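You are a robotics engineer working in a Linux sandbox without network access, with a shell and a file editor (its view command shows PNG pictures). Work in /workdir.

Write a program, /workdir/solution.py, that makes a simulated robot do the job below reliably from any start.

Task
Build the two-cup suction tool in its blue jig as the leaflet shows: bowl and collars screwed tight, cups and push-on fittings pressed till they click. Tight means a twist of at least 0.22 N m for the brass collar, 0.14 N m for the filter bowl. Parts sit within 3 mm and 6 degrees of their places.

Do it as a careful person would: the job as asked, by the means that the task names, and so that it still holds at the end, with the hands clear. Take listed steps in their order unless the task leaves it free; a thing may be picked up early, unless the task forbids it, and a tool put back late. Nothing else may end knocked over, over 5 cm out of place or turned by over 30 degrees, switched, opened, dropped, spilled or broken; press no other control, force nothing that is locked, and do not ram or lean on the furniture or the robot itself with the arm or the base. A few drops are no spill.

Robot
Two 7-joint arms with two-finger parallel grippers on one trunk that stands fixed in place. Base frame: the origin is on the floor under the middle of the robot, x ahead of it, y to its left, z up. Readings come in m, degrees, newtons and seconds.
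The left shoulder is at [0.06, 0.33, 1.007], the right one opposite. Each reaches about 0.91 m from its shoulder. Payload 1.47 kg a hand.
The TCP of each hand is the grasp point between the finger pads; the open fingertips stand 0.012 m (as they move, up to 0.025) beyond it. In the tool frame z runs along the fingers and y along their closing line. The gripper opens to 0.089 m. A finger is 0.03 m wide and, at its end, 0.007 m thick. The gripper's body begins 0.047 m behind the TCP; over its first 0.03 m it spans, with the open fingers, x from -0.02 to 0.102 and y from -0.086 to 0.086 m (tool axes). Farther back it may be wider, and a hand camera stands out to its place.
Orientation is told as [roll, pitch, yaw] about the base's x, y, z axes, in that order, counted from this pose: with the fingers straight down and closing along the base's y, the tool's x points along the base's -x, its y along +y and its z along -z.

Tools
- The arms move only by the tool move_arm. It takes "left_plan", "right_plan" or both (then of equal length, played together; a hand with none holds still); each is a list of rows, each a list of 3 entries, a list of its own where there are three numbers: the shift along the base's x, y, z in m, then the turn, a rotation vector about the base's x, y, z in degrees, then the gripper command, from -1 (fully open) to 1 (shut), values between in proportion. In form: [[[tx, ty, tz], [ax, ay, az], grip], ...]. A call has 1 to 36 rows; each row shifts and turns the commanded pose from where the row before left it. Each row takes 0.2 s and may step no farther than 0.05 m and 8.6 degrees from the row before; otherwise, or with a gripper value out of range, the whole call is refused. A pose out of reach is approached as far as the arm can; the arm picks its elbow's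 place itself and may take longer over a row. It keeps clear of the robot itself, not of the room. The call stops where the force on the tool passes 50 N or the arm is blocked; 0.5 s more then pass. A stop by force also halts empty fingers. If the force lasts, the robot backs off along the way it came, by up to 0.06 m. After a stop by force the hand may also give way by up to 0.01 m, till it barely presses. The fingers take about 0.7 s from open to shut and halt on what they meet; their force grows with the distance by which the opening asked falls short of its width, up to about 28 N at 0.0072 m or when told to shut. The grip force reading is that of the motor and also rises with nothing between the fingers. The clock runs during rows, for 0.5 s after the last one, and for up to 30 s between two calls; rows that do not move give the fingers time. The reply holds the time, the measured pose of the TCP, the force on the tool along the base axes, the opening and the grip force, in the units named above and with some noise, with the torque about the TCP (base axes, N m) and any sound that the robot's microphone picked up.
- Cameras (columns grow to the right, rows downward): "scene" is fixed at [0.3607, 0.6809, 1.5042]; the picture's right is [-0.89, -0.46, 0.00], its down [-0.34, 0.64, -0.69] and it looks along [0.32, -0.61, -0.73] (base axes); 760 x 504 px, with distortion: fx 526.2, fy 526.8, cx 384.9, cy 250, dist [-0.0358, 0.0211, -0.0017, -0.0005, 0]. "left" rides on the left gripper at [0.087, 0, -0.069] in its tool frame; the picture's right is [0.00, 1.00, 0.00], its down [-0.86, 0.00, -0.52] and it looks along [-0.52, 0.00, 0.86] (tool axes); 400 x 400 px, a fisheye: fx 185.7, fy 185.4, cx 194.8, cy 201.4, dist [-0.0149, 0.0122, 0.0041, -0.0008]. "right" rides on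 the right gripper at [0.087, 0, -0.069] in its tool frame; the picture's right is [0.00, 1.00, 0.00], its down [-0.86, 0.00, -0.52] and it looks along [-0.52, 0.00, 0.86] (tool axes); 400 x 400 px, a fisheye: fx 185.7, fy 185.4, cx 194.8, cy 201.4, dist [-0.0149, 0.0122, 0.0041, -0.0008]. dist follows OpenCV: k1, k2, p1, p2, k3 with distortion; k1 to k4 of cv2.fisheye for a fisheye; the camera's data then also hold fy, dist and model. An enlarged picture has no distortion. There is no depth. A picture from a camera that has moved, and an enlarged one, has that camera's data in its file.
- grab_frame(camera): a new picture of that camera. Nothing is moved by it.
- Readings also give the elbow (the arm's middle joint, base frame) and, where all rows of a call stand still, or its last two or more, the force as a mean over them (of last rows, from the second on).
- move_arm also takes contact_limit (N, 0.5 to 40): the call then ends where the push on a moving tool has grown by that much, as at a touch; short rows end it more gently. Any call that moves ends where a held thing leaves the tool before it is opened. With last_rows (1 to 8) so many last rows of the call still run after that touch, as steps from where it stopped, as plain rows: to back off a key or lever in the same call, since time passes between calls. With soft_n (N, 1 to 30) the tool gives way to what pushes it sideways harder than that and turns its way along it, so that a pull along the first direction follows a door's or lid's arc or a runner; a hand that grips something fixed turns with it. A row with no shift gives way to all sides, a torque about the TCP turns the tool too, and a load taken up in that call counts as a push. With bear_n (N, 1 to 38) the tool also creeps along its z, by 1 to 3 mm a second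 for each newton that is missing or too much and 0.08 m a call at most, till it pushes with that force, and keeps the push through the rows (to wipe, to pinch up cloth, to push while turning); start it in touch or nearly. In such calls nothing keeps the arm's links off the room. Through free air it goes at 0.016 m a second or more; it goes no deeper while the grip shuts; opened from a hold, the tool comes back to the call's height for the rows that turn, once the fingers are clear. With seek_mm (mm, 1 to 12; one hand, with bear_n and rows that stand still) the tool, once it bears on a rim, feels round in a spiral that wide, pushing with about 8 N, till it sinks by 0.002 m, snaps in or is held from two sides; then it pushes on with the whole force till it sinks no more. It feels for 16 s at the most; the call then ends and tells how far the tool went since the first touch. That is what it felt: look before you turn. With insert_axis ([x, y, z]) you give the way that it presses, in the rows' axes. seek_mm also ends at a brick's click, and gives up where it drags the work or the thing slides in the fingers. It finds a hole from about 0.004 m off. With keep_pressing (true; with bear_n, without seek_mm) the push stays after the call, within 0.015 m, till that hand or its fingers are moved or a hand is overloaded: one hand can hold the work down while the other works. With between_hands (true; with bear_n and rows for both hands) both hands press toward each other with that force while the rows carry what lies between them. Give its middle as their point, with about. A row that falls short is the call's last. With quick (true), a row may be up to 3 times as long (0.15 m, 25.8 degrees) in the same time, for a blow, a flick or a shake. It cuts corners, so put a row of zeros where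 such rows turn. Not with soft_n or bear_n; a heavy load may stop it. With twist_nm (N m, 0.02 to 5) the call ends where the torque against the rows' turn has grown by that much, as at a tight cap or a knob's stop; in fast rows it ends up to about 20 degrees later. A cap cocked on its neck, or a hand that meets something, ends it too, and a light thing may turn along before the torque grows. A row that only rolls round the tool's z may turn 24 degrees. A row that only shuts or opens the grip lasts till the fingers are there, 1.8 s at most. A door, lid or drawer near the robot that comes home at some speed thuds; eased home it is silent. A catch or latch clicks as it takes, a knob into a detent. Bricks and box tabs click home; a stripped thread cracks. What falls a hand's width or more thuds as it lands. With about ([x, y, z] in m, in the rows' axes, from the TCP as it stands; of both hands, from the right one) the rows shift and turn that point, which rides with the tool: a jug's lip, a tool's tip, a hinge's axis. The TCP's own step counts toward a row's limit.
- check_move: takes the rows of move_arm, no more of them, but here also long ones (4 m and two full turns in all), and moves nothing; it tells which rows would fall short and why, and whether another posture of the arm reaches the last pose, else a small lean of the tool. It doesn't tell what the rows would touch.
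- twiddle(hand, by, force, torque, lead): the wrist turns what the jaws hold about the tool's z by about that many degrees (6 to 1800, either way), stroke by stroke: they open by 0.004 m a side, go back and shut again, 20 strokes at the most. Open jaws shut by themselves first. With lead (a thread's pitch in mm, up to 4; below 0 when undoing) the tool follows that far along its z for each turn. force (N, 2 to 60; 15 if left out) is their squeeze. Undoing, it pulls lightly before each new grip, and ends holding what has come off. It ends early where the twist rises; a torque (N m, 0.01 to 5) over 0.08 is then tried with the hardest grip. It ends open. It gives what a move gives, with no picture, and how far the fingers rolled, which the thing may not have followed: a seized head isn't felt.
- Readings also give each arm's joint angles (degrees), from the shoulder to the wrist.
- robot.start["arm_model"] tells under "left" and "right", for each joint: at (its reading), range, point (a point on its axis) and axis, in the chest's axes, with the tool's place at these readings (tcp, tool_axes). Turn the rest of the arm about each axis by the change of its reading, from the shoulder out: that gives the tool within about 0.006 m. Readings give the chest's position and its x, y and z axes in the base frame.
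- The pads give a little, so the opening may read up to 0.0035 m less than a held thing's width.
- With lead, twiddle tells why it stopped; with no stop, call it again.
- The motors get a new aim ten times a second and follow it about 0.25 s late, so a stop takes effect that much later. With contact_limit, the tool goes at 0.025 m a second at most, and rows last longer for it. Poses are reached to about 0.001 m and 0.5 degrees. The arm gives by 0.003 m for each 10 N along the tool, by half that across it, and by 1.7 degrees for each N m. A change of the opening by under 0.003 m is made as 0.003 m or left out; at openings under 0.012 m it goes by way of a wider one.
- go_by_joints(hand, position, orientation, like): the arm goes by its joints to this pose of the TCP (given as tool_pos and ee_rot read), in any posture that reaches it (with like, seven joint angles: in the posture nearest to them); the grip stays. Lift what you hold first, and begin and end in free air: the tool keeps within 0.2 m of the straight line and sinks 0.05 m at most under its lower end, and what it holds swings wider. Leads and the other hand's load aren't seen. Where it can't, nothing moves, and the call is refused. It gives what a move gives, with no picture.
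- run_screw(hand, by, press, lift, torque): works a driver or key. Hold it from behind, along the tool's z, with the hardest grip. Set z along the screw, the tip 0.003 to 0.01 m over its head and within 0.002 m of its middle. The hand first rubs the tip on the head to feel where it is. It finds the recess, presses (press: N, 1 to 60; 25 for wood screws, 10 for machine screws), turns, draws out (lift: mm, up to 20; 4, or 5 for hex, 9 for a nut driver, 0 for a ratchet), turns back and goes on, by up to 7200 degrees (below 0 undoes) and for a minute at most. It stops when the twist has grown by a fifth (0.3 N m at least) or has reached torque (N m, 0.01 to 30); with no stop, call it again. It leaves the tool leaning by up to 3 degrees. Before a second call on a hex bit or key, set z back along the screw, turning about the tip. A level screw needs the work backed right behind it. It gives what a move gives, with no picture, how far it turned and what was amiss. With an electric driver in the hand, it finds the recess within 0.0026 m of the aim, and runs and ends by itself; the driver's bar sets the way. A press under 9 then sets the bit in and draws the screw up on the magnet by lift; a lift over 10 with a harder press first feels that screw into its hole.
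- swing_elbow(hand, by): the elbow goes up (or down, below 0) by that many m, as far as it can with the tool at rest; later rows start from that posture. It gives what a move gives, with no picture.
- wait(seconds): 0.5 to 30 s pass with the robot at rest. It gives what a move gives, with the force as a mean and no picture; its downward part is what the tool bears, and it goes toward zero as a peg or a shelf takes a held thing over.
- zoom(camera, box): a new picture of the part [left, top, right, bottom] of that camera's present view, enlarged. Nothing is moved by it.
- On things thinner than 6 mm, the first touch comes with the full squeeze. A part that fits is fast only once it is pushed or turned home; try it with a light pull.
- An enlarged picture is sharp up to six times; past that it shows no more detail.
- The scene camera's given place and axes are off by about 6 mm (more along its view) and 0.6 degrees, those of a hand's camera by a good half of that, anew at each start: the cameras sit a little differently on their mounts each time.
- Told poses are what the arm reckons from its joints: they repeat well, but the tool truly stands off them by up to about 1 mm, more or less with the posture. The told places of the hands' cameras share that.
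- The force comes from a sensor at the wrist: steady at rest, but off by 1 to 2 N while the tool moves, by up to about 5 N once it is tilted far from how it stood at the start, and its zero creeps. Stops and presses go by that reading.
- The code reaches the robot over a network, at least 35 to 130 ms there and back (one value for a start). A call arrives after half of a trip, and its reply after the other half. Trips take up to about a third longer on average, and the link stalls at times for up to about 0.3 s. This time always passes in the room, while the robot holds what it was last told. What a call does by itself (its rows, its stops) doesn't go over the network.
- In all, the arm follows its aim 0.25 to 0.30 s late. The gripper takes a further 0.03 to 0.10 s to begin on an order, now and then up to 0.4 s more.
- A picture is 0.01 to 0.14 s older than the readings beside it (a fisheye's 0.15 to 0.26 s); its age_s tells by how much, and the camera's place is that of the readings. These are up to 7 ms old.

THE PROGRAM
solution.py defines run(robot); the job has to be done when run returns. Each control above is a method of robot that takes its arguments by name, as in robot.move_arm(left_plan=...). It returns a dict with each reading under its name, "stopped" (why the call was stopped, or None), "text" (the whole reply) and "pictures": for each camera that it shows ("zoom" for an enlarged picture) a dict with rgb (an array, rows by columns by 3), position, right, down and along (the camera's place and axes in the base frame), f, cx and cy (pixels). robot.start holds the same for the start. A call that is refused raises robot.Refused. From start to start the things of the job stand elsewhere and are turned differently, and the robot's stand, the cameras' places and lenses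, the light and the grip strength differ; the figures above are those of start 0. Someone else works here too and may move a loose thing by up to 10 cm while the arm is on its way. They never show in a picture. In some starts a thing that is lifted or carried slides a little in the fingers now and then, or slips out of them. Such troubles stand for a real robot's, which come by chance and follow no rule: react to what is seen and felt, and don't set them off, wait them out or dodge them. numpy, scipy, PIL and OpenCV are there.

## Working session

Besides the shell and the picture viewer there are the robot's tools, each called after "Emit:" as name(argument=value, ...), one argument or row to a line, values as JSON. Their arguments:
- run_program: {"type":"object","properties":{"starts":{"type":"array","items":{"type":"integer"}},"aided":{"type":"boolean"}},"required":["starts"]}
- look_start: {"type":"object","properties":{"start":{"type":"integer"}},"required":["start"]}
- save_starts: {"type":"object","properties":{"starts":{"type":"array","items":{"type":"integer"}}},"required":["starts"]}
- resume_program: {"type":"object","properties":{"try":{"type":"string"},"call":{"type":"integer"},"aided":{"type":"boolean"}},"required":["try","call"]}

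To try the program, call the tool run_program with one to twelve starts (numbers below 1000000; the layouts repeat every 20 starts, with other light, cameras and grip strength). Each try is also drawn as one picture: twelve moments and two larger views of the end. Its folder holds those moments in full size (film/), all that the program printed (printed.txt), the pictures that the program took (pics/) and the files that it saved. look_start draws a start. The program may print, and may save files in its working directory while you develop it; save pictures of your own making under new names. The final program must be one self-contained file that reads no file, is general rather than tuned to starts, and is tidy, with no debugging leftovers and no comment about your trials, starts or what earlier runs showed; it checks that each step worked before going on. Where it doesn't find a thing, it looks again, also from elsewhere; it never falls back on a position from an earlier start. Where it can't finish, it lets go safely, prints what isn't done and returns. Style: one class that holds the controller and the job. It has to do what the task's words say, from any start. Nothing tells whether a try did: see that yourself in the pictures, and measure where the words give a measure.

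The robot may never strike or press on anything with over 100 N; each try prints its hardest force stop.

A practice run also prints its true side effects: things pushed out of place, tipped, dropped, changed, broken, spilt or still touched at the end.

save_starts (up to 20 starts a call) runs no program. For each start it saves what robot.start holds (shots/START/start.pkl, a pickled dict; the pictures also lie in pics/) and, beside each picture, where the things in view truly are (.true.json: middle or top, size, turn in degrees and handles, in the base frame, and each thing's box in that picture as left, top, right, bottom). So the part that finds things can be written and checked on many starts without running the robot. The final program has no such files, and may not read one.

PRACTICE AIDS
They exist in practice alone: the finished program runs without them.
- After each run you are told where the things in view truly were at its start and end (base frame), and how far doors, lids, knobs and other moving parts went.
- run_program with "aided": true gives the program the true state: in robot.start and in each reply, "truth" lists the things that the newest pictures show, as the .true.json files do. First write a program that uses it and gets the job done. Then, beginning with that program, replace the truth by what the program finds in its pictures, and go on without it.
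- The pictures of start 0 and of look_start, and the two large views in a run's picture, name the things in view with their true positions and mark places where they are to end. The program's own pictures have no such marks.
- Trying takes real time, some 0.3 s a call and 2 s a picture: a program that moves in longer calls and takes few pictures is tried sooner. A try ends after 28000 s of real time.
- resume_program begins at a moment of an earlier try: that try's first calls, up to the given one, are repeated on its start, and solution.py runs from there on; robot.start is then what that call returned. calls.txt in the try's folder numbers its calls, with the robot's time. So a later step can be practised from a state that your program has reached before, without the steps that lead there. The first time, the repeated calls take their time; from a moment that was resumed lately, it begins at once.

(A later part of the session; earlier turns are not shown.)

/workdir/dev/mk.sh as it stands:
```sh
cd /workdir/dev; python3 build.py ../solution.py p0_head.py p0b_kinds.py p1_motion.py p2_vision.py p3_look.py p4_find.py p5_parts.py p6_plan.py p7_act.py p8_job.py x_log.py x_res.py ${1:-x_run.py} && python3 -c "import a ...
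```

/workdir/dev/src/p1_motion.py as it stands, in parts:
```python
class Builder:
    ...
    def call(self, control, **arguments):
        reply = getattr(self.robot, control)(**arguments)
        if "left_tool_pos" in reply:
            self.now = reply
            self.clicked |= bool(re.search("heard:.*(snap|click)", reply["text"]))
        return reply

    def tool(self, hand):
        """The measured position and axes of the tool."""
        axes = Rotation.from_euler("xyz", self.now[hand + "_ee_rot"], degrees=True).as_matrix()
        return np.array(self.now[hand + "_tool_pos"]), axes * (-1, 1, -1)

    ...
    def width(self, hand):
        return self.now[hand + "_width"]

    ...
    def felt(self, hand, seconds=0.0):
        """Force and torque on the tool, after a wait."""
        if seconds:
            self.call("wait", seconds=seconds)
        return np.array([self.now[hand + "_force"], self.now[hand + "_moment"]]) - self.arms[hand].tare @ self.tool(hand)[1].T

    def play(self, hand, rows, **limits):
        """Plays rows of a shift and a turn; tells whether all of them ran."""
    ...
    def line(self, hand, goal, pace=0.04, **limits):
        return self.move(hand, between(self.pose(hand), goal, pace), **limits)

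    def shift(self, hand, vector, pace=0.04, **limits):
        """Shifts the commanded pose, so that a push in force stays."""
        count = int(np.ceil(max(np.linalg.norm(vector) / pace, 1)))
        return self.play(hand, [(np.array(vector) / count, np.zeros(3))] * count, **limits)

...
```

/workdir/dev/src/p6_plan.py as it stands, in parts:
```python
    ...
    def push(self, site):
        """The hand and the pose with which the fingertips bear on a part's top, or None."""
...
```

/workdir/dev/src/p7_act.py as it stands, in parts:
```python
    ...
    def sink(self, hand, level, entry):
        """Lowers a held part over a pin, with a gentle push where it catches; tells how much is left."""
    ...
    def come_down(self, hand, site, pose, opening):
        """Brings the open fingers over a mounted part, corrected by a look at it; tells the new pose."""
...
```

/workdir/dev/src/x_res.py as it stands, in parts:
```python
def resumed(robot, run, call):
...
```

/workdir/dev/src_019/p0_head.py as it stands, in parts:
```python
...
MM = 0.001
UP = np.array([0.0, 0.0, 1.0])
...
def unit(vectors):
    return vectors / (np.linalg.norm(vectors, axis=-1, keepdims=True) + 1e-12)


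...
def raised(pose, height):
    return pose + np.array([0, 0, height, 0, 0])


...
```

Emit:
run_program(
  starts=[0,1,3,4,6,7,8,9,11,12,14,15],
  aided=true,
)

```text
start 0: the program ran to its end; ended at 535 s after 339 calls; force stops 0; side effects: none; picture: runs/026_start0/film.png
truly, at the start (base frame, m): guide bush middle [0.741, 0.364, 0.748], turned -86.0 degrees; stem spring middle [0.615, 0.33, 0.752], turned -62.0 degrees; stem sleeve middle [0.571, 0.147, 0.753], turned 82.0 degrees; guide bush middle [0.58, -0.223, 0.748], turned 138.0 degrees; stem spring middle [0.527, 0.132, 0.752], turned -135.0 degrees; stem sleeve middle [0.79, 0.083, 0.753], turned -176.0 degrees; filter element middle [0.705, 0.412, 0.755], turned 67.0 degrees; brass collar middle [0.748, 0.302, 0.746], turned -94.0 degrees; bellows cup middle [0.577, 0.233, 0.752], turned 13.0 degrees; brass collar middle [0.777, -0.123, 0.746], turned -43.0 degrees; bellows cup middle [0.68, -0.283, 0.752], turned -157.0 degrees; filter bowl middle [0.584, -0.12, 0.757], turned -148.0 degrees; vacuum sensor middle [0.552, 0.385, 0.752], turned -148.0 degrees; vacuum ejector middle [0.521, 0.005, 0.753], turned 47.0 degrees; bronze silencer middle [0.766, -0.062, 0.749], turned -165.0 degrees; tool bar middle [0.68, 0.09, 0.825], turned -90.0 degrees
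truly, at the end (base frame, m): guide bush middle [0.741, 0.364, 0.748], turned -86.0 degrees; stem spring middle [0.615, 0.33, 0.752], turned -62.0 degrees; stem sleeve middle [0.571, 0.147, 0.753], turned 82.0 degrees; guide bush middle [0.58, -0.223, 0.748], turned 138.0 degrees; stem spring middle [0.527, 0.132, 0.752], turned -135.0 degrees; stem sleeve middle [0.79, 0.083, 0.753], turned -176.0 degrees; filter element middle [0.68, 0.15, 0.83], turned 80.0 degrees; brass collar middle [0.748, 0.302, 0.746], turned -94.0 degrees; bellows cup middle [0.577, 0.233, 0.752], turned 13.0 degrees; brass collar middle [0.777, -0.123, 0.746], turned -43.0 degrees; bellows cup middle [0.68, -0.283, 0.752], turned -157.0 degrees; filter bowl middle [0.68, 0.15, 0.83], turned 50.0 degrees; vacuum sensor middle [0.68, 0.09, 0.824], turned 60.0 degrees; vacuum ejector middle [0.68, 0.03, 0.824], turned -90.0 degrees; bronze silencer middle [0.766, -0.062, 0.749], turned -165.0 degrees
FAILED 339 RuntimeError('the right arm has no clear way')

start 1: the program ran to its end; ended at 905 s after 546 calls; force stops 0; side effects: none; picture: runs/026_start1/film.png
truly, at the start (base frame, m): guide bush middle [0.543, 0.132, 0.748], turned 31.0 degrees; stem spring middle [0.469, 0.242, 0.752], turned -93.0 degrees; stem sleeve middle [0.545, 0.048, 0.753], turned -41.0 degrees; guide bush middle [0.498, -0.098, 0.748], turned -116.0 degrees; stem spring middle [0.763, -0.048, 0.752], turned 107.0 degrees; stem sleeve middle [0.573, -0.122, 0.753], turned 101.0 degrees; filter element middle [0.65, 0.344, 0.755], turned -97.0 degrees; brass collar middle [0.771, 0.442, 0.746], turned -144.0 degrees; bellows cup middle [0.577, 0.441, 0.752], turned -58.0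 degrees; brass collar middle [0.571, -0.054, 0.746], turned -42.0 degrees; bellows cup middle [0.718, -0.194, 0.752], turned 146.0 degrees; filter bowl middle [0.767, 0.128, 0.757], turned -62.0 degrees; vacuum sensor middle [0.645, -0.163, 0.752], turned 15.0 degrees; vacuum ejector middle [0.525, 0.303, 0.753], turned -67.0 degrees; bronze silencer middle [0.77, 0.197, 0.749], turned 46.0 degrees
truly, at the end (base frame, m): guide bush middle [0.543, 0.132, 0.748], turned 31.0 degrees; stem spring middle [0.469, 0.242, 0.752], turned -93.0 degrees; stem sleeve middle [0.545, 0.048, 0.753], turned -41.0 degrees; guide bush middle [0.498, -0.098, 0.748], turned -116.0 degrees; stem spring middle [0.763, -0.048, 0.752], turned 107.0 degrees; stem sleeve middle [0.573, -0.122, 0.753], turned 101.0 degrees; filter element middle [0.68, 0.2, 0.83], turned -98.0 degrees; brass collar middle [0.771, 0.442, 0.746], turned -144.0 degrees; bellows cup middle [0.577, 0.441, 0.752], turned -58.0 degrees; brass collar middle [0.571, -0.054, 0.746], turned -42.0 degrees; bellows cup middle [0.718, -0.194, 0.752], turned 146.0 degrees; filter bowl middle [0.685, 0.199, 0.836], turned 25.0 degrees; vacuum sensor middle [0.645, -0.163, 0.752], turned 15.0 degrees; vacuum ejector middle [0.525, 0.303, 0.753], turned -67.0 degrees; bronze silencer middle [0.488, -0.006, 0.749], turned 131.0 degrees; tool bar middle [0.68, 0.14, 0.825], turned -90.0 degrees
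FAILED 546 RuntimeError('no loose bowl is to be seen')

start 3: the program ran to its end; ended at 1332 s after 822 calls; force stops 0; side effects: none; picture: runs/026_start3/film.png
truly, at the start (base frame, m): guide bush middle [0.576, 0.466, 0.748], turned -135.0 degrees; stem spring middle [0.492, -0.004, 0.752], turned 158.0 degrees; stem sleeve middle [0.456, 0.081, 0.753], turned 1.0 degrees; guide bush middle [0.555, -0.028, 0.748], turned -85.0 degrees; stem spring middle [0.645, -0.215, 0.752], turned -120.0 degrees; stem sleeve middle [0.544, 0.058, 0.753], turned -10.0 degrees; filter element middle [0.664, 0.563, 0.755], turned -77.0 degrees; brass collar middle [0.548, 0.124, 0.746], turned 49.0 degrees; bellows cup middle [0.708, 0.389, 0.752], turned -82.0 degrees; brass collar middle [0.579, -0.365, 0.746], turned -175.0 degrees; bellows cup middle [0.469, -0.1, 0.752], turned -21.0 degrees; filter bowl middle [0.585, -0.165, 0.757], turned -148.0 degrees; vacuum sensor middle [0.428, 0.266, 0.752], turned -111.0 degrees; vacuum ejector middle [0.652, -0.153, 0.753], turned -108.0 degrees; bronze silencer middle [0.64, -0.262, 0.749], turned -82.0 degrees; tool bar middle [0.63, 0.09, 0.825], turned -90.0 degrees
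truly, at the end (base frame, m): guide bush middle [0.63, 0.214, 0.814], turned -137.0 degrees; stem spring middle [0.63, 0.215, 0.834], turned 158.0 degrees; stem sleeve middle [0.63, 0.214, 0.859], turned -1.0 degrees; guide bush middle [0.63, -0.035, 0.814], turned -86.0 degrees; stem spring middle [0.63, -0.036, 0.834], turned -123.0 degrees; stem sleeve middle [0.63, -0.035, 0.859], turned -12.0 degrees; filter element middle [0.63, 0.15, 0.83], turned -77.0 degrees; brass collar middle [0.63, 0.215, 0.878], turned 57.0 degrees; bellows cup middle [0.63, 0.215, 0.897], turned -83.0 degrees; brass collar middle [0.63, -0.035, 0.878], turned 173.0 degrees; bellows cup middle [0.63, -0.035, 0.897], turned -16.0 degrees; filter bowl middle [0.63, 0.15, 0.83], turned 8.0 degrees; vacuum sensor middle [0.63, 0.09, 0.824], turned 45.0 degrees; vacuum ejector middle [0.63, 0.03, 0.824], turned 90.0 degrees; bronze silencer middle [0.63, 0.03, 0.846], turned 62.0 degrees

start 4: the program ran to its end; ended at 1457 s after 874 calls; force stops 0; side effects: none; picture: runs/026_start4/film.png
truly, at the start (base frame, m): guide bush middle [0.543, 0.186, 0.748], turned -25.0 degrees; stem spring middle [0.529, -0.027, 0.752], turned -34.0 degrees; stem sleeve middle [0.778, 0.137, 0.753], turned -3.0 degrees; guide bush middle [0.584, -0.032, 0.748], turned -171.0 degrees; stem spring middle [0.586, -0.315, 0.752], turned 97.0 degrees; stem sleeve middle [0.515, -0.24, 0.753], turned -41.0 degrees; filter element middle [0.564, 0.133, 0.755], turned -13.0 degrees; brass collar middle [0.594, 0.352, 0.746], turned 127.0 degrees; bellows cup middle [0.662, 0.473, 0.752], turned -31.0 degrees; brass collar middle [0.657, -0.341, 0.746], turned -42.0 degrees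; bellows cup middle [0.489, -0.36, 0.752], turned 64.0 degrees; filter bowl middle [0.52, 0.355, 0.757], turned 118.0 degrees; vacuum sensor middle [0.783, -0.053, 0.752], turned 80.0 degrees; vacuum ejector middle [0.698, -0.189, 0.753], turned -117.0 degrees; bronze silencer middle [0.565, -0.173, 0.749], turned 166.0 degrees; tool bar middle [0.68, 0.04, 0.825], turned -90.0 degrees
truly, at the end (base frame, m): guide bush middle [0.68, 0.165, 0.814], turned -28.0 degrees; stem spring middle [0.681, 0.165, 0.834], turned -34.0 degrees; stem sleeve middle [0.681, 0.165, 0.859], turned -18.0 degrees; guide bush middle [0.68, -0.084, 0.814], turned -170.0 degrees; stem spring middle [0.68, -0.084, 0.834], turned 99.0 degrees; stem sleeve middle [0.68, -0.084, 0.859], turned -40.0 degrees; filter element middle [0.68, 0.101, 0.83], turned -14.0 degrees; brass collar middle [0.68, 0.166, 0.878], turned 119.0 degrees; bellows cup middle [0.68, 0.166, 0.897], turned -30.0 degrees; brass collar middle [0.68, -0.084, 0.878], turned -55.0 degrees; bellows cup middle [0.68, -0.084, 0.897], turned 65.0 degrees; filter bowl middle [0.68, 0.101, 0.83], turned -98.0 degrees; vacuum sensor middle [0.68, 0.041, 0.824], turned 16.0 degrees; vacuum ejector middle [0.68, -0.019, 0.824], turned 90.0 degrees; bronze silencer middle [0.68, -0.019, 0.846], turned -75.0 degrees

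start 6: the program ran to its end; ended at 667 s after 415 calls; force stops 0; side effects: none; picture: runs/026_start6/film.png
truly, at the start (base frame, m): guide bush middle [0.511, 0.413, 0.748], turned -141.0 degrees; stem spring middle [0.44, -0.041, 0.752], turned -51.0 degrees; stem sleeve middle [0.512, 0.055, 0.753], turned -176.0 degrees; guide bush middle [0.629, -0.221, 0.748], turned 162.0 degrees; stem spring middle [0.521, -0.29, 0.752], turned -85.0 degrees; stem sleeve middle [0.753, -0.351, 0.753], turned 54.0 degrees; filter element middle [0.477, 0.151, 0.755], turned -109.0 degrees; brass collar middle [0.727, 0.097, 0.746], turned 143.0 degrees; bellows cup middle [0.601, 0.292, 0.752], turned -29.0 degrees; brass collar middle [0.456, -0.3, 0.746], turned 179.0 degrees; bellows cup middle [0.53, -0.231, 0.752], turned -2.0 degrees; filter bowl middle [0.554, -0.154, 0.757], turned 155.0 degrees; vacuum sensor middle [0.426, 0.242, 0.752], turned -109.0 degrees; vacuum ejector middle [0.721, -0.033, 0.753], turned 129.0 degrees; bronze silencer middle [0.398, -0.073, 0.749], turned -91.0 degrees; tool bar middle [0.63, -0.01, 0.825], turned -90.0 degrees
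truly, at the end (base frame, m): guide bush middle [0.511, 0.413, 0.748], turned -141.0 degrees; stem spring middle [0.44, -0.041, 0.752], turned -51.0 degrees; stem sleeve middle [0.512, 0.055, 0.753], turned -176.0 degrees; guide bush middle [0.629, -0.221, 0.748], turned 162.0 degrees; stem spring middle [0.521, -0.29, 0.752], turned -85.0 degrees; stem sleeve middle [0.753, -0.351, 0.753], turned 54.0 degrees; filter element middle [0.629, 0.05, 0.83], turned -109.0 degrees; brass collar middle [0.727, 0.097, 0.746], turned 143.0 degrees; bellows cup middle [0.601, 0.292, 0.752], turned -29.0 degrees; brass collar middle [0.456, -0.3, 0.746], turned 179.0 degrees; bellows cup middle [0.53, -0.231, 0.752], turned -2.0 degrees; filter bowl middle [0.63, 0.05, 0.83], turned -6.0 degrees; vacuum sensor middle [0.63, -0.01, 0.824], turned 57.0 degrees; vacuum ejector middle [0.436, 0.095, 0.757], turned -40.0 degrees; bronze silencer middle [0.398, -0.073, 0.749], turned -91.0 degrees; tool bar middle [0.63, -0.01, 0.825], turned -90.0 degrees
FAILED 415 RuntimeError('the ejector keeps getting away')

start 7: the program ran to its end; ended at 1508 s after 916 calls; force stops 0; side effects: none; picture: runs/026_start7/film.png
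truly, at the start (base frame, m): guide bush middle [0.504, -0.08, 0.748], turned 132.0 degrees; stem spring middle [0.471, 0.135, 0.752], turned 125.0 degrees; stem sleeve middle [0.564, 0.382, 0.753], turned 99.0 degrees; guide bush middle [0.477, 0.046, 0.748], turned -50.0 degrees; stem spring middle [0.804, -0.041, 0.752], turned -174.0 degrees; stem sleeve middle [0.616, -0.128, 0.753], turned 56.0 degrees; filter element middle [0.602, 0.248, 0.755], turned -137.0 degrees; brass collar middle [0.787, 0.228, 0.746], turned -177.0 degrees; bellows cup middle [0.763, 0.315, 0.752], turned 113.0 degrees; brass collar middle [0.535, -0.267, 0.746], turned 134.0 degrees; bellows cup middle [0.72, -0.31, 0.752], turned 130.0 degrees; filter bowl middle [0.661, 0.382, 0.757], turned -18.0 degrees; vacuum sensor middle [0.482, 0.319, 0.752], turned 79.0 degrees; vacuum ejector middle [0.555, 0.119, 0.753], turned -137.0 degrees; bronze silencer middle [0.686, 0.279, 0.749], turned -109.0 degrees; tool bar middle [0.68, 0.09, 0.825], turned -90.0 degrees
truly, at the end (base frame, m): guide bush middle [0.679, -0.035, 0.814], turned 135.0 degrees; stem spring middle [0.681, 0.215, 0.834], turned 123.0 degrees; stem sleeve middle [0.681, 0.215, 0.859], turned 100.0 degrees; guide bush middle [0.68, 0.215, 0.814], turned -45.0 degrees; stem spring middle [0.679, -0.035, 0.834], turned 156.0 degrees; stem sleeve middle [0.679, -0.035, 0.859], turned 56.0 degrees; filter element middle [0.68, 0.149, 0.83], turned -122.0 degrees; brass collar middle [0.68, 0.215, 0.878], turned 174.0 degrees; bellows cup middle [0.68, 0.215, 0.897], turned 116.0 degrees; brass collar middle [0.68, -0.035, 0.878], turned 124.0 degrees; bellows cup middle [0.68, -0.035, 0.897], turned 148.0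 degrees; filter bowl middle [0.68, 0.15, 0.83], turned 3.0 degrees; vacuum sensor middle [0.68, 0.09, 0.824], turned -120.0 degrees; vacuum ejector middle [0.68, 0.03, 0.824], turned 90.0 degrees; bronze silencer middle [0.68, 0.03, 0.846], turned 40.0 degrees

start 8: the program ran to its end; ended at 1498 s after 917 calls; force stops 0; side effects: none; picture: runs/026_start8/film.png
truly, at the start (base frame, m): guide bush middle [0.505, 0.391, 0.748], turned 67.0 degrees; stem spring middle [0.548, -0.001, 0.752], turned -72.0 degrees; stem sleeve middle [0.469, 0.019, 0.753], turned -13.0 degrees; guide bush middle [0.586, -0.312, 0.748], turned 91.0 degrees; stem spring middle [0.547, -0.118, 0.752], turned -146.0 degrees; stem sleeve middle [0.511, -0.163, 0.753], turned 62.0 degrees; filter element middle [0.827, 0.261, 0.755], turned 152.0 degrees; brass collar middle [0.575, 0.416, 0.746], turned -75.0 degrees; bellows cup middle [0.525, 0.192, 0.752], turned 150.0 degrees; brass collar middle [0.77, -0.28, 0.746], turned 103.0 degrees; bellows cup middle [0.725, -0.381, 0.752], turned 135.0 degrees; filter bowl middle [0.774, -0.017, 0.757], turned -40.0 degrees; vacuum sensor middle [0.588, -0.183, 0.752], turned -115.0 degrees; vacuum ejector middle [0.523, -0.299, 0.753], turned 172.0 degrees; bronze silencer middle [0.591, -0.239, 0.749], turned 79.0 degrees; tool bar middle [0.68, -0.01, 0.825], turned -90.0 degrees
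truly, at the end (base frame, m): guide bush middle [0.68, 0.115, 0.814], turned 63.0 degrees; stem spring middle [0.68, 0.115, 0.834], turned -70.0 degrees; stem sleeve middle [0.68, 0.115, 0.859], turned -12.0 degrees; guide bush middle [0.679, -0.135, 0.814], turned 91.0 degrees; stem spring middle [0.679, -0.135, 0.834], turned -149.0 degrees; stem sleeve middle [0.68, -0.135, 0.859], turned 61.0 degrees; filter element middle [0.679, 0.05, 0.83], turned 121.0 degrees; brass collar middle [0.68, 0.115, 0.878], turned -87.0 degrees; bellows cup middle [0.68, 0.115, 0.897], turned 150.0 degrees; brass collar middle [0.68, -0.135, 0.878], turned 94.0 degrees; bellows cup middle [0.68, -0.135, 0.897], turned 136.0 degrees; filter bowl middle [0.68, 0.05, 0.83], turned 19.0 degrees; vacuum sensor middle [0.68, -0.01, 0.824], turned 76.0 degrees; vacuum ejector middle [0.68, -0.07, 0.824], turned 90.0 degrees; bronze silencer middle [0.68, -0.07, 0.846], turned -75.0 degrees

start 9: the program ran to its end; ended at 1360 s after 872 calls; force stops 0; side effects: none; picture: runs/026_start9/film.png
truly, at the start (base frame, m): guide bush middle [0.7, 0.288, 0.748], turned 64.0 degrees; stem spring middle [0.657, 0.475, 0.752], turned 89.0 degrees; stem sleeve middle [0.794, 0.214, 0.753], turned 121.0 degrees; guide bush middle [0.761, -0.255, 0.748], turned -165.0 degrees; stem spring middle [0.516, -0.271, 0.752], turned -77.0 degrees; stem sleeve middle [0.589, -0.058, 0.753], turned -85.0 degrees; filter element middle [0.563, 0.22, 0.755], turned 52.0 degrees; brass collar middle [0.594, 0.133, 0.746], turned -112.0 degrees; bellows cup middle [0.496, 0.19, 0.752], turned -56.0 degrees; brass collar middle [0.615, -0.217, 0.746], turned 8.0 degrees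; bellows cup middle [0.64, -0.301, 0.752], turned -94.0 degrees; filter bowl middle [0.565, 0.327, 0.757], turned -108.0 degrees; vacuum sensor middle [0.801, 0.016, 0.752], turned 63.0 degrees; vacuum ejector middle [0.525, 0.05, 0.753], turned 84.0 degrees; bronze silencer middle [0.559, -0.141, 0.749], turned 75.0 degrees; tool bar middle [0.68, 0.04, 0.825], turned -90.0 degrees
truly, at the end (base frame, m): guide bush middle [0.68, 0.165, 0.814], turned 62.0 degrees; stem spring middle [0.68, 0.166, 0.834], turned 88.0 degrees; stem sleeve middle [0.68, 0.165, 0.859], turned 121.0 degrees; guide bush middle [0.68, -0.084, 0.814], turned -165.0 degrees; stem spring middle [0.681, -0.084, 0.834], turned -77.0 degrees; stem sleeve middle [0.681, -0.085, 0.859], turned -85.0 degrees; filter element middle [0.68, 0.101, 0.83], turned 52.0 degrees; brass collar middle [0.68, 0.165, 0.878], turned -122.0 degrees; bellows cup middle [0.68, 0.165, 0.897], turned -58.0 degrees; brass collar middle [0.68, -0.085, 0.878], turned -2.0 degrees; bellows cup middle [0.68, -0.085, 0.897], turned -96.0 degrees; filter bowl middle [0.68, 0.1, 0.83], turned 115.0 degrees; vacuum sensor middle [0.68, 0.04, 0.824], turned -94.0 degrees; vacuum ejector middle [0.68, -0.02, 0.824], turned -90.0 degrees; bronze silencer middle [0.68, -0.02, 0.846], turned -103.0 degrees

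start 11: the program ran to its end; ended at 1747 s after 1060 calls; force stops 0; side effects: none; picture: runs/026_start11/film.png
truly, at the start (base frame, m): guide bush middle [0.589, 0.539, 0.748], turned -170.0 degrees; stem spring middle [0.537, 0.358, 0.752], turned -35.0 degrees; stem sleeve middle [0.608, 0.437, 0.753], turned -6.0 degrees; guide bush middle [0.565, -0.137, 0.748], turned 80.0 degrees; stem spring middle [0.467, -0.051, 0.752], turned -164.0 degrees; stem sleeve middle [0.734, -0.236, 0.753], turned -164.0 degrees; filter element middle [0.5, 0.115, 0.755], turned -11.0 degrees; brass collar middle [0.513, 0.498, 0.746], turned -88.0 degrees; bellows cup middle [0.783, 0.418, 0.752], turned 105.0 degrees; brass collar middle [0.489, 0.059, 0.746], turned 105.0 degrees; bellows cup middle [0.733, -0.079, 0.752], turned 131.0 degrees; filter bowl middle [0.549, -0.079, 0.757], turned 25.0 degrees; vacuum sensor middle [0.799, 0.191, 0.752], turned -57.0 degrees; vacuum ejector middle [0.607, -0.188, 0.753], turned 98.0 degrees; bronze silencer middle [0.595, 0.094, 0.749], turned 21.0 degrees
truly, at the end (base frame, m): guide bush middle [0.68, 0.265, 0.814], turned -177.0 degrees; stem spring middle [0.68, 0.265, 0.834], turned -38.0 degrees; stem sleeve middle [0.68, 0.265, 0.859], turned -5.0 degrees; guide bush middle [0.68, 0.014, 0.814], turned 74.0 degrees; stem spring middle [0.68, 0.014, 0.834], turned -164.0 degrees; stem sleeve middle [0.68, 0.014, 0.859], turned -165.0 degrees; filter element middle [0.68, 0.2, 0.83], turned -11.0 degrees; brass collar middle [0.68, 0.265, 0.878], turned -97.0 degrees; bellows cup middle [0.68, 0.265, 0.897], turned 105.0 degrees; brass collar middle [0.68, 0.015, 0.878], turned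 94.0 degrees; bellows cup middle [0.68, 0.015, 0.897], turned 130.0 degrees; filter bowl middle [0.68, 0.2, 0.83], turned -23.0 degrees; vacuum sensor middle [0.68, 0.14, 0.824], turned 83.0 degrees; vacuum ejector middle [0.68, 0.08, 0.824], turned -90.0 degrees; bronze silencer middle [0.68, 0.08, 0.846], turned -1.0 degrees

start 12: the program ran to its end; ended at 1787 s after 1240 calls; force stops 0; side effects: none; picture: runs/026_start12/film.png
truly, at the start (base frame, m): guide bush middle [0.598, 0.143, 0.748], turned -147.0 degrees; stem spring middle [0.559, 0.207, 0.752], turned 24.0 degrees; stem sleeve middle [0.548, 0.402, 0.753], turned 34.0 degrees; guide bush middle [0.718, -0.365, 0.748], turned -88.0 degrees; stem spring middle [0.541, -0.117, 0.752], turned -50.0 degrees; stem sleeve middle [0.606, 0.034, 0.753], turned 33.0 degrees; filter element middle [0.537, 0.095, 0.755], turned 168.0 degrees; brass collar middle [0.627, 0.351, 0.746], turned -97.0 degrees; bellows cup middle [0.752, 0.355, 0.752], turned 164.0 degrees; brass collar middle [0.538, -0.222, 0.746], turned -84.0 degrees; bellows cup middle [0.647, -0.211, 0.752], turned -95.0 degrees; filter bowl middle [0.56, 0.347, 0.757], turned 95.0 degrees; vacuum sensor middle [0.629, 0.234, 0.752], turned 80.0 degrees; vacuum ejector middle [0.633, -0.075, 0.753], turned -6.0 degrees; bronze silencer middle [0.768, -0.18, 0.749], turned 132.0 degrees
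truly, at the end (base frame, m): guide bush middle [0.73, 0.215, 0.814], turned -152.0 degrees; stem spring middle [0.73, 0.215, 0.834], turned 23.0 degrees; stem sleeve middle [0.73, 0.215, 0.859], turned 33.0 degrees; guide bush middle [0.73, -0.035, 0.814], turned -87.0 degrees; stem spring middle [0.73, -0.035, 0.834], turned -45.0 degrees; stem sleeve middle [0.73, -0.035, 0.859], turned 32.0 degrees; filter element middle [0.73, 0.15, 0.83], turned -76.0 degrees; brass collar middle [0.73, 0.215, 0.878], turned -106.0 degrees; bellows cup middle [0.73, 0.215, 0.897], turned 165.0 degrees; brass collar middle [0.73, -0.035, 0.878], turned -54.0 degrees; bellows cup middle [0.73, -0.035, 0.897], turned -92.0 degrees; filter bowl middle [0.73, 0.15, 0.83], turned -51.0 degrees; vacuum sensor middle [0.73, 0.09, 0.824], turned -75.0 degrees; vacuum ejector middle [0.73, 0.03, 0.824], turned -90.0 degrees; bronze silencer middle [0.73, 0.03, 0.846], turned -32.0 degrees

start 14: the program ran to its end; ended at 1364 s after 879 calls; force stops 0; side effects: none; picture: runs/026_start14/film.png
truly, at the start (base frame, m): guide bush middle [0.719, 0.01, 0.748], turned 2.0 degrees; stem spring middle [0.505, 0.309, 0.752], turned -87.0 degrees; stem sleeve middle [0.42, 0.267, 0.753], turned 137.0 degrees; guide bush middle [0.75, -0.151, 0.748], turned -4.0 degrees; stem spring middle [0.722, -0.102, 0.752], turned 175.0 degrees; stem sleeve middle [0.555, 0.035, 0.753], turned 67.0 degrees; filter element middle [0.48, 0.092, 0.755], turned 169.0 degrees; brass collar middle [0.524, 0.212, 0.746], turned -81.0 degrees; bellows cup middle [0.624, 0.494, 0.752], turned 110.0 degrees; brass collar middle [0.551, -0.12, 0.746], turned -87.0 degrees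; bellows cup middle [0.762, -0.243, 0.752], turned -173.0 degrees; filter bowl middle [0.455, 0.013, 0.757], turned -162.0 degrees; vacuum sensor middle [0.736, 0.226, 0.752], turned 65.0 degrees; vacuum ejector middle [0.563, 0.306, 0.753], turned 60.0 degrees; bronze silencer middle [0.52, -0.03, 0.749], turned -90.0 degrees; tool bar middle [0.63, 0.09, 0.825], turned -90.0 degrees
truly, at the end (base frame, m): guide bush middle [0.63, 0.216, 0.814], turned -2.0 degrees; stem spring middle [0.63, 0.215, 0.834], turned -86.0 degrees; guide bush middle [0.629, -0.034, 0.814], turned 2.0 degrees; stem spring middle [0.63, -0.035, 0.834], turned 175.0 degrees; stem sleeve middle [0.629, -0.034, 0.859], turned 66.0 degrees; filter element middle [0.63, 0.151, 0.83], turned 168.0 degrees; brass collar middle [0.629, 0.215, 0.878], turned -89.0 degrees; bellows cup middle [0.629, 0.215, 0.897], turned 112.0 degrees; brass collar middle [0.63, -0.035, 0.878], turned -100.0 degrees; bellows cup middle [0.63, -0.035, 0.897], turned -172.0 degrees; filter bowl middle [0.63, 0.15, 0.83], turned 22.0 degrees; vacuum sensor middle [0.63, 0.09, 0.824], turned -49.0 degrees; vacuum ejector middle [0.63, 0.03, 0.824], turned -90.0 degrees; bronze silencer middle [0.63, 0.03, 0.846], turned 76.0 degrees

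start 15: the program ran to its end; ended at 886 s after 604 calls; force stops 0; side effects: none; picture: runs/026_start15/film.png
truly, at the start (base frame, m): guide bush middle [0.6, 0.402, 0.748], turned 19.0 degrees; stem spring middle [0.569, 0.081, 0.752], turned 106.0 degrees; stem sleeve middle [0.821, 0.114, 0.753], turned -69.0 degrees; guide bush middle [0.51, -0.195, 0.748], turned -84.0 degrees; stem spring middle [0.559, -0.244, 0.752], turned 61.0 degrees; stem sleeve middle [0.595, -0.008, 0.753], turned -37.0 degrees; filter element middle [0.53, 0.128, 0.755], turned -21.0 degrees; brass collar middle [0.699, 0.503, 0.746], turned 80.0 degrees; bellows cup middle [0.777, 0.293, 0.752], turned 124.0 degrees; brass collar middle [0.568, -0.182, 0.746], turned 64.0 degrees; bellows cup middle [0.741, -0.153, 0.752], turned -133.0 degrees; filter bowl middle [0.569, 0.484, 0.757], turned 125.0 degrees; vacuum sensor middle [0.59, 0.226, 0.752], turned 166.0 degrees; vacuum ejector middle [0.589, -0.103, 0.753], turned 69.0 degrees; bronze silencer middle [0.646, 0.09, 0.749], turned -101.0 degrees
truly, at the end (base frame, m): guide bush middle [0.731, 0.215, 0.814], turned 15.0 degrees; stem spring middle [0.731, 0.215, 0.834], turned 107.0 degrees; stem sleeve middle [0.805, 0.179, 0.753], turned -74.0 degrees; guide bush middle [0.731, -0.036, 0.814], turned -70.0 degrees; stem spring middle [0.731, -0.036, 0.834], turned 57.0 degrees; stem sleeve middle [0.731, -0.036, 0.859], turned -39.0 degrees; filter element middle [0.731, 0.15, 0.83], turned -48.0 degrees; brass collar middle [0.699, 0.503, 0.746], turned 80.0 degrees; bellows cup middle [0.777, 0.293, 0.752], turned 124.0 degrees; brass collar middle [0.568, -0.182, 0.746], turned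 64.0 degrees; bellows cup middle [0.741, -0.153, 0.752], turned -133.0 degrees; filter bowl middle [0.73, 0.15, 0.83], turned -22.0 degrees; vacuum sensor middle [0.73, 0.09, 0.824], turned 1.0 degrees; vacuum ejector middle [0.73, 0.03, 0.824], turned -90.0 degrees; bronze silencer middle [0.73, 0.03, 0.846], turned 107.0 degrees; tool bar middle [0.73, 0.09, 0.825], turned -90.0 degrees
FAILED 604 RuntimeError('no hand can take the sleeve')
```

```bash
cd /workdir/runs; for s in 0 1 3 4 6 7 8 9 11 12 14 15; do echo "== $s"; grep -E "TROUBLE|SLID|MISFIND|STOP|HUNT" 026_start$s/notes.txt | grep -v "the commanded pose is now the measured one$" | cut -c1-150 | sed 's/  */ /g' | head -14; grep -c "held thing left" 026_start$s/notes.txt; done
```

```text
== 0
68 102 TROUBLE the right arm has no clear way
68 102 TROUBLE the right arm has no clear way
68 102 TROUBLE the right arm has no clear way
80 130 HUNT filter [0.695 0.413 0.908]
83 132 HUNTED [([0.802, 0.43, 0.749], 90)]
94 154 SLID 28 [-2.4 0.7 -0. ] -179
339 535 TROUBLE the right arm has no clear way
339 535 TROUBLE the right arm has no clear way
339 535 TROUBLE the right arm has no clear way
339 535 TROUBLE the right arm has no clear way
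339 535 TROUBLE the right arm has no clear way
339 535 TROUBLE the right arm has no clear way
2
== 1
32 51 MISFIND 11 ejector vacuum ejector [-0.466 9.241 4.5 ] 1.0 0.494
189 312 TROUBLE the bowl is not on its pin
189 312 HUNT bowl [0.682 0.202 0.813]
226 367 MISFIND 49 ejector vacuum ejector [-3.283 -1.64 0. ] 0.983 0.698
226 367 MISFIND 49 spring stem spring [-3.459 -1.835 0. ] 0.865 0.454
230 371 MISFIND 50 spring stem spring [-3.938 1.167 0. ] 0.889 0.555
230 371 MISFIND 50 bush guide bush [-3.931 0.48 0. ] 1.0 0.767
249 405 MISFIND 54 cup bellows cup [-3.582 1.414 0. ] 0.993 0.662
249 405 MISFIND 54 spring stem spring [-3.529 1.959 0. ] 1.0 0.62
258 423 HUNTED [([0.685, 0.199, 0.836], 6)]
258 423 TROUBLE no loose bowl is to be seen
258 423 HUNT bowl [0.682 0.202 0.813]
301 490 MISFIND 67 bush guide bush [-3.838 -0.038 0. ] 1.0 0.773
320 523 MISFIND 71 cup bellows cup [-3.614 1.426 0. ] 0.979 0.643
0
== 3
62 90 MISFIND 21 ejector vacuum ejector [3.446 7.182 4.5 ] 1.0 0.646
65 94 MISFIND 22 bowl filter bowl [ 4.813 -6.97 0.5 ] 0.909 0.446
2
== 4
195 334 TROUBLE the right arm has no clear way
195 334 TROUBLE the right arm has no clear way
195 334 TROUBLE the right arm has no clear way
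436 686 TROUBLE the fingers did not close on the bush
519 818 TROUBLE the left arm has no clear way
4
== 6
63 91 MISFIND 21 sleeve guide bush [ 4.226 29.29 4. ] 0.642 0.272
309 510 MISFIND 47 ejector vacuum ejector [-2.326 2.343 -4. ] 0.942 1.524
318 523 MISFIND 49 ejector vacuum ejector [-2.4 2.361 -4. ] 0.942 1.525
327 536 MISFIND 51 ejector vacuum ejector [-2.324 2.312 -4. ] 0.942 1.521
335 547 MISFIND 53 ejector vacuum ejector [-2.631 2.418 -4. ] 0.942 1.519
343 559 MISFIND 55 ejector vacuum ejector [-2.363 2.298 -4. ] 0.928 1.473
351 571 MISFIND 57 ejector vacuum ejector [-2.447 2.42 -4. ] 0.942 1.521
359 583 MISFIND 59 ejector vacuum ejector [-2.653 2.381 -4. ] 0.942 1.516
367 595 MISFIND 61 ejector vacuum ejector [-2.571 2.468 -4. ] 0.941 1.509
375 607 MISFIND 63 ejector vacuum ejector [-2.412 2.232 -4. ] 0.942 1.515
383 619 MISFIND 65 ejector vacuum ejector [-2.624 2.138 -4. ] 0.935 1.492
391 631 MISFIND 67 ejector vacuum ejector [-2.562 2.223 -4. ] 0.942 1.517
399 643 MISFIND 69 ejector vacuum ejector [-2.547 2.311 -4. ] 0.942 1.522
407 655 MISFIND 71 ejector vacuum ejector [-2.439 2.19 -4. ] 0.942 1.519
0
== 7
26 42 MISFIND 9 bowl filter bowl [1.02 3.778 0.5 ] 0.673 0.265
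375 614 TROUBLE the fingers did not close on the silencer
380 619 HUNT silencer [ 0.531 -0.164 0.754]
386 629 HUNTED [([0.554, -0.073, 0.754], 0)]
3
== 8
33 52 MISFIND 11 cup bellows cup [-4.137 1.014 0. ] 0.904 0.523
80 125 TROUBLE the fingers did not close on the filter
85 130 HUNT filter [0.826 0.263 0.755]
88 136 HUNTED [([0.781, 0.228, 0.755], 0)]
122 186 MISFIND 31 bowl filter bowl [-2.444 -4.432 0.5 ] 0.523 0.514
129 198 SLID 32 [6.7 0.8 1.9] 0
868 1436 MISFIND 96 sleeve bellows cup [ 10.484 -38.541 0. ] 0.302 0.166
5
== 9
61 86 MISFIND 21 silencer bronze silencer [6.192 1.086 0. ] 0.812 0.385
70 98 MISFIND 24 spring stem spring [2.632 2.337 0. ] 0.865 0.447
373 563 TROUBLE the fingers did not close on the silencer
3
== 11
35 52 MISFIND 12 silencer bronze silencer [-0.435 3.974 0. ] 0.833 0.405
217 369 HUNT sensor [0.564 0.105 1.01 ]
221 373 HUNTED [([0.556, 0.077, 0.752], 90)]
311 505 MISFIND 48 ejector vacuum ejector [-1.489 3.399 -4. ] 0.923 1.559
325 535 MISFIND 50 ejector vacuum ejector [-1.236 3.466 -4. ] 0.923 1.554
339 565 MISFIND 52 ejector vacuum ejector [-1.645 3.202 -4. ] 0.923 1.555
353 594 MISFIND 54 ejector vacuum ejector [-1.404 3.451 -4. ] 0.923 1.552
367 624 MISFIND 56 ejector vacuum ejector [-1.37 3.371 -4. ] 0.923 1.552
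381 653 MISFIND 58 ejector vacuum ejector [-1.396 3.309 -4. ] 0.923 1.553
395 683 MISFIND 60 ejector vacuum ejector [-1.567 3.493 -4. ] 0.923 1.555
409 712 MISFIND 62 ejector vacuum ejector [-1.446 3.225 -4. ] 0.923 1.56
619 1012 HUNT spring [ 0.468 -0.052 0.752]
636 1034 HUNTED [([0.633, 0.377, 0.752], 0), ([0.681, 0.015, 0.834], 0)]
806 1348 HUNT collar [0.514 0.497 0.746]
6
== 12
82 122 HUNT filter [0.576 0.106 0.91 ]
85 125 HUNTED [([0.522, 0.097, 0.749], 90)]
96 145 SLID 28 [-0.2 -0.3 0.5] 178
113 174 SLID 30 [-0.1 -0.7 0.1] 180
332 495 TROUBLE something is in the way where the ejector is to be put down
332 495 HUNT ejector [ 0.543 -0.032 0.88 ]
336 501 HUNTED [([0.569, -0.053, 0.757], 0)]
586 754 TROUBLE the ejector does not go over its pin
590 763 SLID 51 [-2.1 0.4 3.3] 0
963 1377 HUNT collar [ 0.543 -0.216 0.982]
966 1379 HUNTED [([0.73, 0.216, 0.878], 0), ([0.534, -0.21, 0.746], 0)]
9
== 14
62 87 MISFIND 21 silencer bronze silencer [ 4.076 -0.336 0. ] 0.956 0.5
296 458 MISFIND 46 ejector vacuum ejector [ 0.302 -4.388 -4. ] 0.945 1.536
304 470 MISFIND 48 ejector vacuum ejector [ 0.254 -4.453 -4. ] 0.946 1.538
312 481 MISFIND 50 ejector vacuum ejector [ 0.06 -4.486 -4. ] 0.952 1.559
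320 493 MISFIND 52 ejector vacuum ejector [ 0.241 -4.521 -4. ] 0.952 1.553
2
== 15
80 130 TROUBLE the fingers did not close on the sleeve
432 640 TROUBLE the silencer did not click
587 862 HUNT sleeve [ 0.595 -0.008 0.753]
604 886 HUNTED [([0.805, 0.179, 0.753], 0), ([0.731, -0.036, 0.859], 0)]
604 886 TROUBLE no hand can take the sleeve
604 886 TROUBLE no hand can take the sleeve
604 886 TROUBLE no hand can take the sleeve
604 886 TROUBLE no hand can take the sleeve
604 886 TROUBLE no hand can take the sleeve
604 886 TROUBLE no hand can take the sleeve
0
```

```bash
cd /workdir/runs; for s in 0 3 4 7 8 9 11 12 14; do echo "== $s"; grep -B1 -A1 -E "^[0-9]+ [0-9]+ STOP.*held thing" 026_start$s/notes.txt | grep -v "^--" | cut -c1-60 | sed 's/  */ /g; s/stopped in //; s/: the held.*//' | paste -sd'|' | cut -c1-900; done
```

```text
== 0
68 102 move left filter [ 0.705 0.413 0.775 165. 0|80 128 STOP row 4 (left hand)|80 130 TROUBLE the left arm was stopped on its way: stopped 
== 3
768 1266 bear [-0.1 -0.1 -1.5] [ 0.587 -0.499 17.134]|769 1266 STOP row 2 (right hand)|771 1269 inspect cup 0.876 1.158|817 1325 bear [-0.8 -0.4 -1.5] [-2.909 0.403 20.293]|818 1325 STOP row 2 (left hand)|820 1328 inspect cup 0.797 1.568
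== 4
792 1355 bear [-0.2 1.1 -1.7] [-0.515 1.3 18.916]|794 1356 STOP row 1 (left hand)|794 1357 TROUBLE the left hand was stopped as it rose: stopp|858 1436 bear [-0.2 -0.6 -1.6] [ 0.5 -0.299 17.208]|860 1436 STOP row 1 (right hand)|860 1438 TROUBLE the right hand was stopped as it rose: stop
== 7
843 1420 bear [-0.5 0.4 -1.4] [-1.068 0.406 31.462]|844 1420 STOP row 3 (left hand)|846 1424 inspect cup 0.802 1.198|901 1488 bear [-0.3 -0.8 -1.8] [-0.073 -0.877 23.377]|903 1489 STOP row 3 (right hand)|903 1490 TROUBLE the right hand was stopped as it rose: stop
== 8
824 1381 STOP row 1 (left hand): the arm was bloc|825 1382 STOP row 1 (left hand)|825 1383 TROUBLE the left hand was stopped as it rose: stopp|848 1408 bear [-0.7 -0.1 -0.5] [-1.701 -0.299 32.309]|850 1409 STOP row 3 (left hand)|850 1410 TROUBLE the left hand was stopped as it rose: stopp|911 1489 bear [-0.2 -1.2 -1.4] [ 0.18 -1.605 18.615]|912 1489 STOP row 2 (right hand)|914 1492 inspect cup 0.872 1.3
== 9
796 1274 bear [-0.1 0.2 -1.9] [-4.198 1.199 32.702]|798 1275 STOP row 3 (left hand)|798 1276 TROUBLE the left hand was stopped as it rose: stopp|867 1353 bear [-0.2 -0.7 -1.6] [-1.329 -0.968 29.17 ]|868 1353 STOP row 3 (right hand)|870 1356 inspect cup 0.757 2.298
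== 11
206 351 move left sensor [ 0.799 0.192 0.771 122.664 2|217 365 STOP row 15 (left hand)|217 365 HEARD ['heard: thud']|708 1134 move left collar [ 0.489 0.059 0.768 150. |718 1152 STOP row 5 (left hand)|718 1153 TROUBLE the left hand was stopped as it rose: stopp|997 1674 bear [-0.6 0.2 -1.5] [-1.9 -0.301 22.426]|998 1674 STOP row 3 (right hand)|1000 1677 inspect cup 0.888 0.979|1055 1740 bear [-0.5 0.3 -1.8] [-1.607 0.104 24.492]|1056 1740 STOP row 3 (left hand)|1058 1743 inspect cup 0.814 1.011
== 12
70 101 move left filter [ 0.535 0.095 0.777 150. 10|82 121 STOP row 5 (left hand)|82 121 HEARD ['heard: thud']|329 492 inhand 47 [1. 0.4 0.2] 0|331 493 STOP row 1 (right hand)|332 495 TROUBLE something is in the way where the ejector is|951 1357 move right collar [ 0.536 -0.223 0.77 195. |963 1375 STOP row 6 (right hand)|963 1375 HEARD ['heard: thud']|1156 1690 bear [-0.5 1.1 -2.1] [-1.202 1.103 30.594]|1158 1691 STOP row 2 (left hand)|1158 1692 TROUBLE the left hand was stopped as it rose: stop|1225 1768 bear [-0.4 -0.1 -1.5] [-1.103 -0.701 24.311]|1227 1769 STOP row 2 (right hand)|1227 1770 TROUBLE the right hand was stopped as it rose: sto
== 14
821 1297 bear [ 0.1 -0.9 -1.4] [-1.806 -2.507 31.986]|822 1297 STOP row 3 (right hand)|824 1300 inspect cup 0.861 1.219|874 1356 bear [-0.6 -0.6 -1.7] [-0.495 -0.295 24.086]|875 1356 STOP row 2 (left hand)|877 1360 inspect cup 0.911 1.469
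```

```bash
cd /workdir/runs; grep -B2 "no clear way" 026_start0/notes.txt 026_start4/notes.txt | grep -E "move|inspect|bar " | cut -c1-170 | sed 's/  */ /g'; grep -A2 "^195.*no clear" 026_start4/notes.txt | tail -3 | cut -c1-150;  cat ../dev/t16.py; grep -E "^(8[0-2][0-9]) " 026_start8/notes.txt | grep -E "bear|sink|STOP" | awk 'NR%2==1' | cut -c1-110| sed 's/  */ /g' | tail -14
```

```text
026_start0/notes.txt-68 102 move right silencer [ 0.77 -0.061 0.77 195.835 15. ] [ 0.491 -0.179 0.77 200. 15. ] 8.936
026_start0/notes.txt-68 102 move right silencer [ 0.77 -0.061 0.77 195.835 15. ] [ 0.491 -0.179 0.77 200. 15. ] 11.436
026_start0/notes.txt-68 102 move right silencer [ 0.77 -0.061 0.77 195.835 15. ] [ 0.491 -0.179 0.77 200. 15. ] 13.936
026_start0/notes.txt-336 527 move right silencer [ 0.77 -0.061 0.77 195.835 15. ] [ 0.536 -0.042 0.77 200. 15. ] 9.532
026_start0/notes.txt-339 535 move right silencer [ 0.77 -0.061 0.77 195.835 15. ] [ 0.536 -0.042 0.77 200. 15. ] 12.032
026_start0/notes.txt-339 535 move right silencer [ 0.77 -0.061 0.77 195.835 15. ] [ 0.536 -0.042 0.77 200. 15. ] 14.532
026_start0/notes.txt-339 535 move right silencer [ 0.77 -0.061 0.77 195.835 15. ] [ 0.536 -0.042 0.77 200. 15. ] 17.032
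026_start0/notes.txt-339 535 move right silencer [ 0.77 -0.061 0.77 195.835 15. ] [ 0.536 -0.042 0.77 200. 15. ] 19.532
026_start0/notes.txt-339 535 move right silencer [ 0.77 -0.061 0.77 195.835 15. ] [ 0.536 -0.042 0.77 200. 15. ] 22.032
026_start4/notes.txt-184 310 move right sensor [ 0.781 -0.05 0.77 170.79 20. ] [ 0.56 0.053 0.77 240. 20. ] 9.392
026_start4/notes.txt-517 812 move left sleeve [ 0.777 0.138 0.775 120. 20. ] [ 0.678 0.169 0.881 120. 20. ] 0.762
195 334 TROUBLE the right arm has no clear way
198 342 load sensor [ 1.775 -0.083  0.388  0.     0.099  0.   ] 0.776
198 342 inhand 36 [ 0.1  0.4 -0.4] 0
from vt import *
for run in ('019_start7','019_start11','019_start14'):
    L=load(run); l=L[-1]; b,v=at(run,len(L)-1,L); h=l['hand']; P=b.pose(h); q=np.radians(l['q']); goal=b.arms[h].rest
    if '11' in run: goal=np.array([0.498,-0.189,0.84,120,-45])
    else: b.arms[h].load=None
    pts=b.outline(h); print(run)
    for c in b.ways(h,P,goal):
        legs=[(a,z) for a,z in zip([P]+c,c) if np.abs(a-z).max()>1e-4]
        poses=np.vstack([np.vstack([between(a,z),z]) for a,z in legs]); j=q[None]; why='ok'
        for k,p in enumerate(poses):
            j0=j
            for _ in range(6):
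                j,miss=b.nearer(h,j,p[None])
                if miss[0]<0.003: break
            if miss[0]>0.003: why='miss';break
            if np.abs(j-j0).max()>0.7: why='jump';break
            if not b.sound(h,j,0.04)[0]: why='unsound';break
        print(' ',round(min(b.clearance(between(a,z,0.015,6),pts).min() for a,z in legs),3),why,k,len(poses),p,np.degrees(j[0]).round())
800 1360 bear [-0.4 -0.1 -0.2] [ 0.4 -0.201 7.102]
802 1362 bear [-0.3 -0.2 -0.4] [-0.7 0.299 11.503]
805 1364 bear [ 0. -0.3 -0.1] [1.2 0.3 5.601]
807 1366 bear [-0.1 -0.3 -0.3] [ 0.1 -0.001 10.302]
809 1368 bear [-0.1 -0.2 -0.5] [ 0.2 -0.801 14.004]
811 1370 bear [ 0. 0. -1.3] [-1.599 0.599 18.805]
813 1371 bear [-0.1 0.2 -1.4] [ 0.402 -0.201 21.307]
815 1373 bear [-0.5 -0.3 -3.5] [ 0.901 -0.302 23.51 ]
817 1375 bear [-0.4 -0.2 -4.1] [ 0.002 0.198 27.712]
819 1377 bear [-0.1 -0.2 -4.6] [-0.899 -0.503 30.914]
821 1379 bear [-0.2 -0.2 -5. ] [-1.799 -0.003 35.216]
823 1381 bear [-0.3 -0.3 -5.2] [-1.698 -0.103 39.018]
825 1382 STOP stopped in row 1 (left hand): the held thing left the tool; the commanded pose is now the measur
```

```bash
cd /workdir/runs; grep -E "^(39[0-9]|4[0-5][0-9]) " 026_start15/notes.txt | cut -c1-110| sed 's/  */ /g' | awk '!/bear/ || NR%3==0' | tail -36
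```

```text
392 599 load silencer [-0.984 -0.81 0.366 0. -0.798 0. ] 0.72
392 599 inhand 54 [-0.6 -0.5 -0.6] 1
392 599 bar 436 [-0.22 -0.201 -0.24 0. 0. 0. ] 0.89
392 599 barerr [1.2 0.6]
401 609 sink False -0.396 [ 0.1 -0.2 1.2]
404 612 inspect silencer 0.903 -1.953
404 612 advance silencer 9
408 615 bar 715 [-0.136 -0.309 -0.057 0. 0. 0. ] 0.807
408 615 barerr [1.1 0.3]
412 622 sink False 0.403 [-0.5 -0.098 0.998]
414 624 bear [-0.5 0.2 0.1] [ 0.399 -0.198 4.298]
417 627 bear [-0.2 0. -0.1] [-0.203 0.304 9.797]
420 629 bear [ 0.1 -0.2 -0.2] [-0.804 0.105 14.797]
423 632 bear [ 0.5 -0.7 -0.7] [ 1.393 -1.194 19.496]
426 635 bear [ 0.7 -0.8 -0.9] [ 0.291 -0.694 24.595]
429 637 bear [ 0.3 -0.6 -0.9] [ 0.889 -1.092 30.094]
430 637 STOP stopped in row 1 (left hand): the arm was blocked; the commanded pose is now the measured one
432 640 inspect silencer 0.973 1.213
432 640 TROUBLE the silencer did not click
432 640 advance silencer 9
436 644 bar 540 [-0.011 0.038 -0.27 0. 0. 0. ] 0.733
436 644 barerr [1.1 0.3]
440 651 sink False 0.303 [0.296 0.203 0.902]
442 653 bear [-0.5 0. 0. ] [0.395 0.003 4.303]
445 656 bear [ 0.1 0.1 -0.1] [ 0.193 -0.096 9.604]
448 658 bear [-0.2 0.1 -0.2] [ 0.391 0.205 15.105]
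451 661 bear [ 1.1 0.3 -0.7] [ 1.789 0.106 19.407]
454 663 HEARD ['heard: snap']
457 666 inspect silencer 0.905 2.381
457 666 advance bush 9
457 666 move left bush [ 0.6 0.401 0.769 180. 10. ] [ 0.73 0.215 0.835 180. 10. ] 2.3
```

```bash
cd /workdir/dev && cat > src/x_e1.py <<'E'
def run(robot):
    b = resumed(robot, '026_start15', 404)
    for h, a in b.arms.items(): a.opening = b.width(h)
    site = b.steps[4][0]; push = b.push(site); hand = push.hand
    pose = b.come_down(hand, site, push.pose, site.tips); print(hand, pose)
    Z = np.zeros(3)
    for mode in (0, 1, 2):
        b.line(hand, raised(pose, 0.004), 0.005, contact_limit=5); b.sink(hand, pose[2], pose[2])
        start = b.tool(hand)[0]; inward = unit((b.arms[hand].shoulder - start) * (1, 1, 0))
        def show(t): print(t, round(b.now['time'], 1), (b.tool(hand)[0] - start) / MM, b.felt(hand)[0], b.now['stopped'], b.clicked)
        if mode == 0:
            for k in range(13):
                b.shift(hand, (0.7 * (start - b.tool(hand)[0]) + b.felt(hand)[0] / 3000) * (1, 1, 0) + 0.002 * (0.2 * inward - UP))
            show('loop')
        for n in ((30, 38), (38,), (8, 14, 20, 26, 32, 38))[mode]:
            aside = (0.7 * (start - b.tool(hand)[0]) + b.felt(hand)[0] / 3000) * (1, 1, 0)
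            try: b.play(hand, [(aside, Z)] + [(Z, Z)] * 3, bear_n=n, insert_axis=unit(0.2 * inward - UP).tolist(), **({'keep_pressing': True} if mode == 2 else {}))
            except robot.Refused as e: print('refused', e); break
            show(f'bear{n}')
        print(b.now['text'][:300].split('time')[0])
        b.call('wait', seconds=0.5); show('wait')
        b.shift(hand, 0.01 * UP); show('up10'); b.shift(hand, 0.04 * UP, 0.01); show('up50'); b.line(hand, raised(pose, 0.02)); b.line(hand, raised(pose, 0.02))
E
sh mk.sh x_e1.py
```

```text
1880 ../solution.py
```

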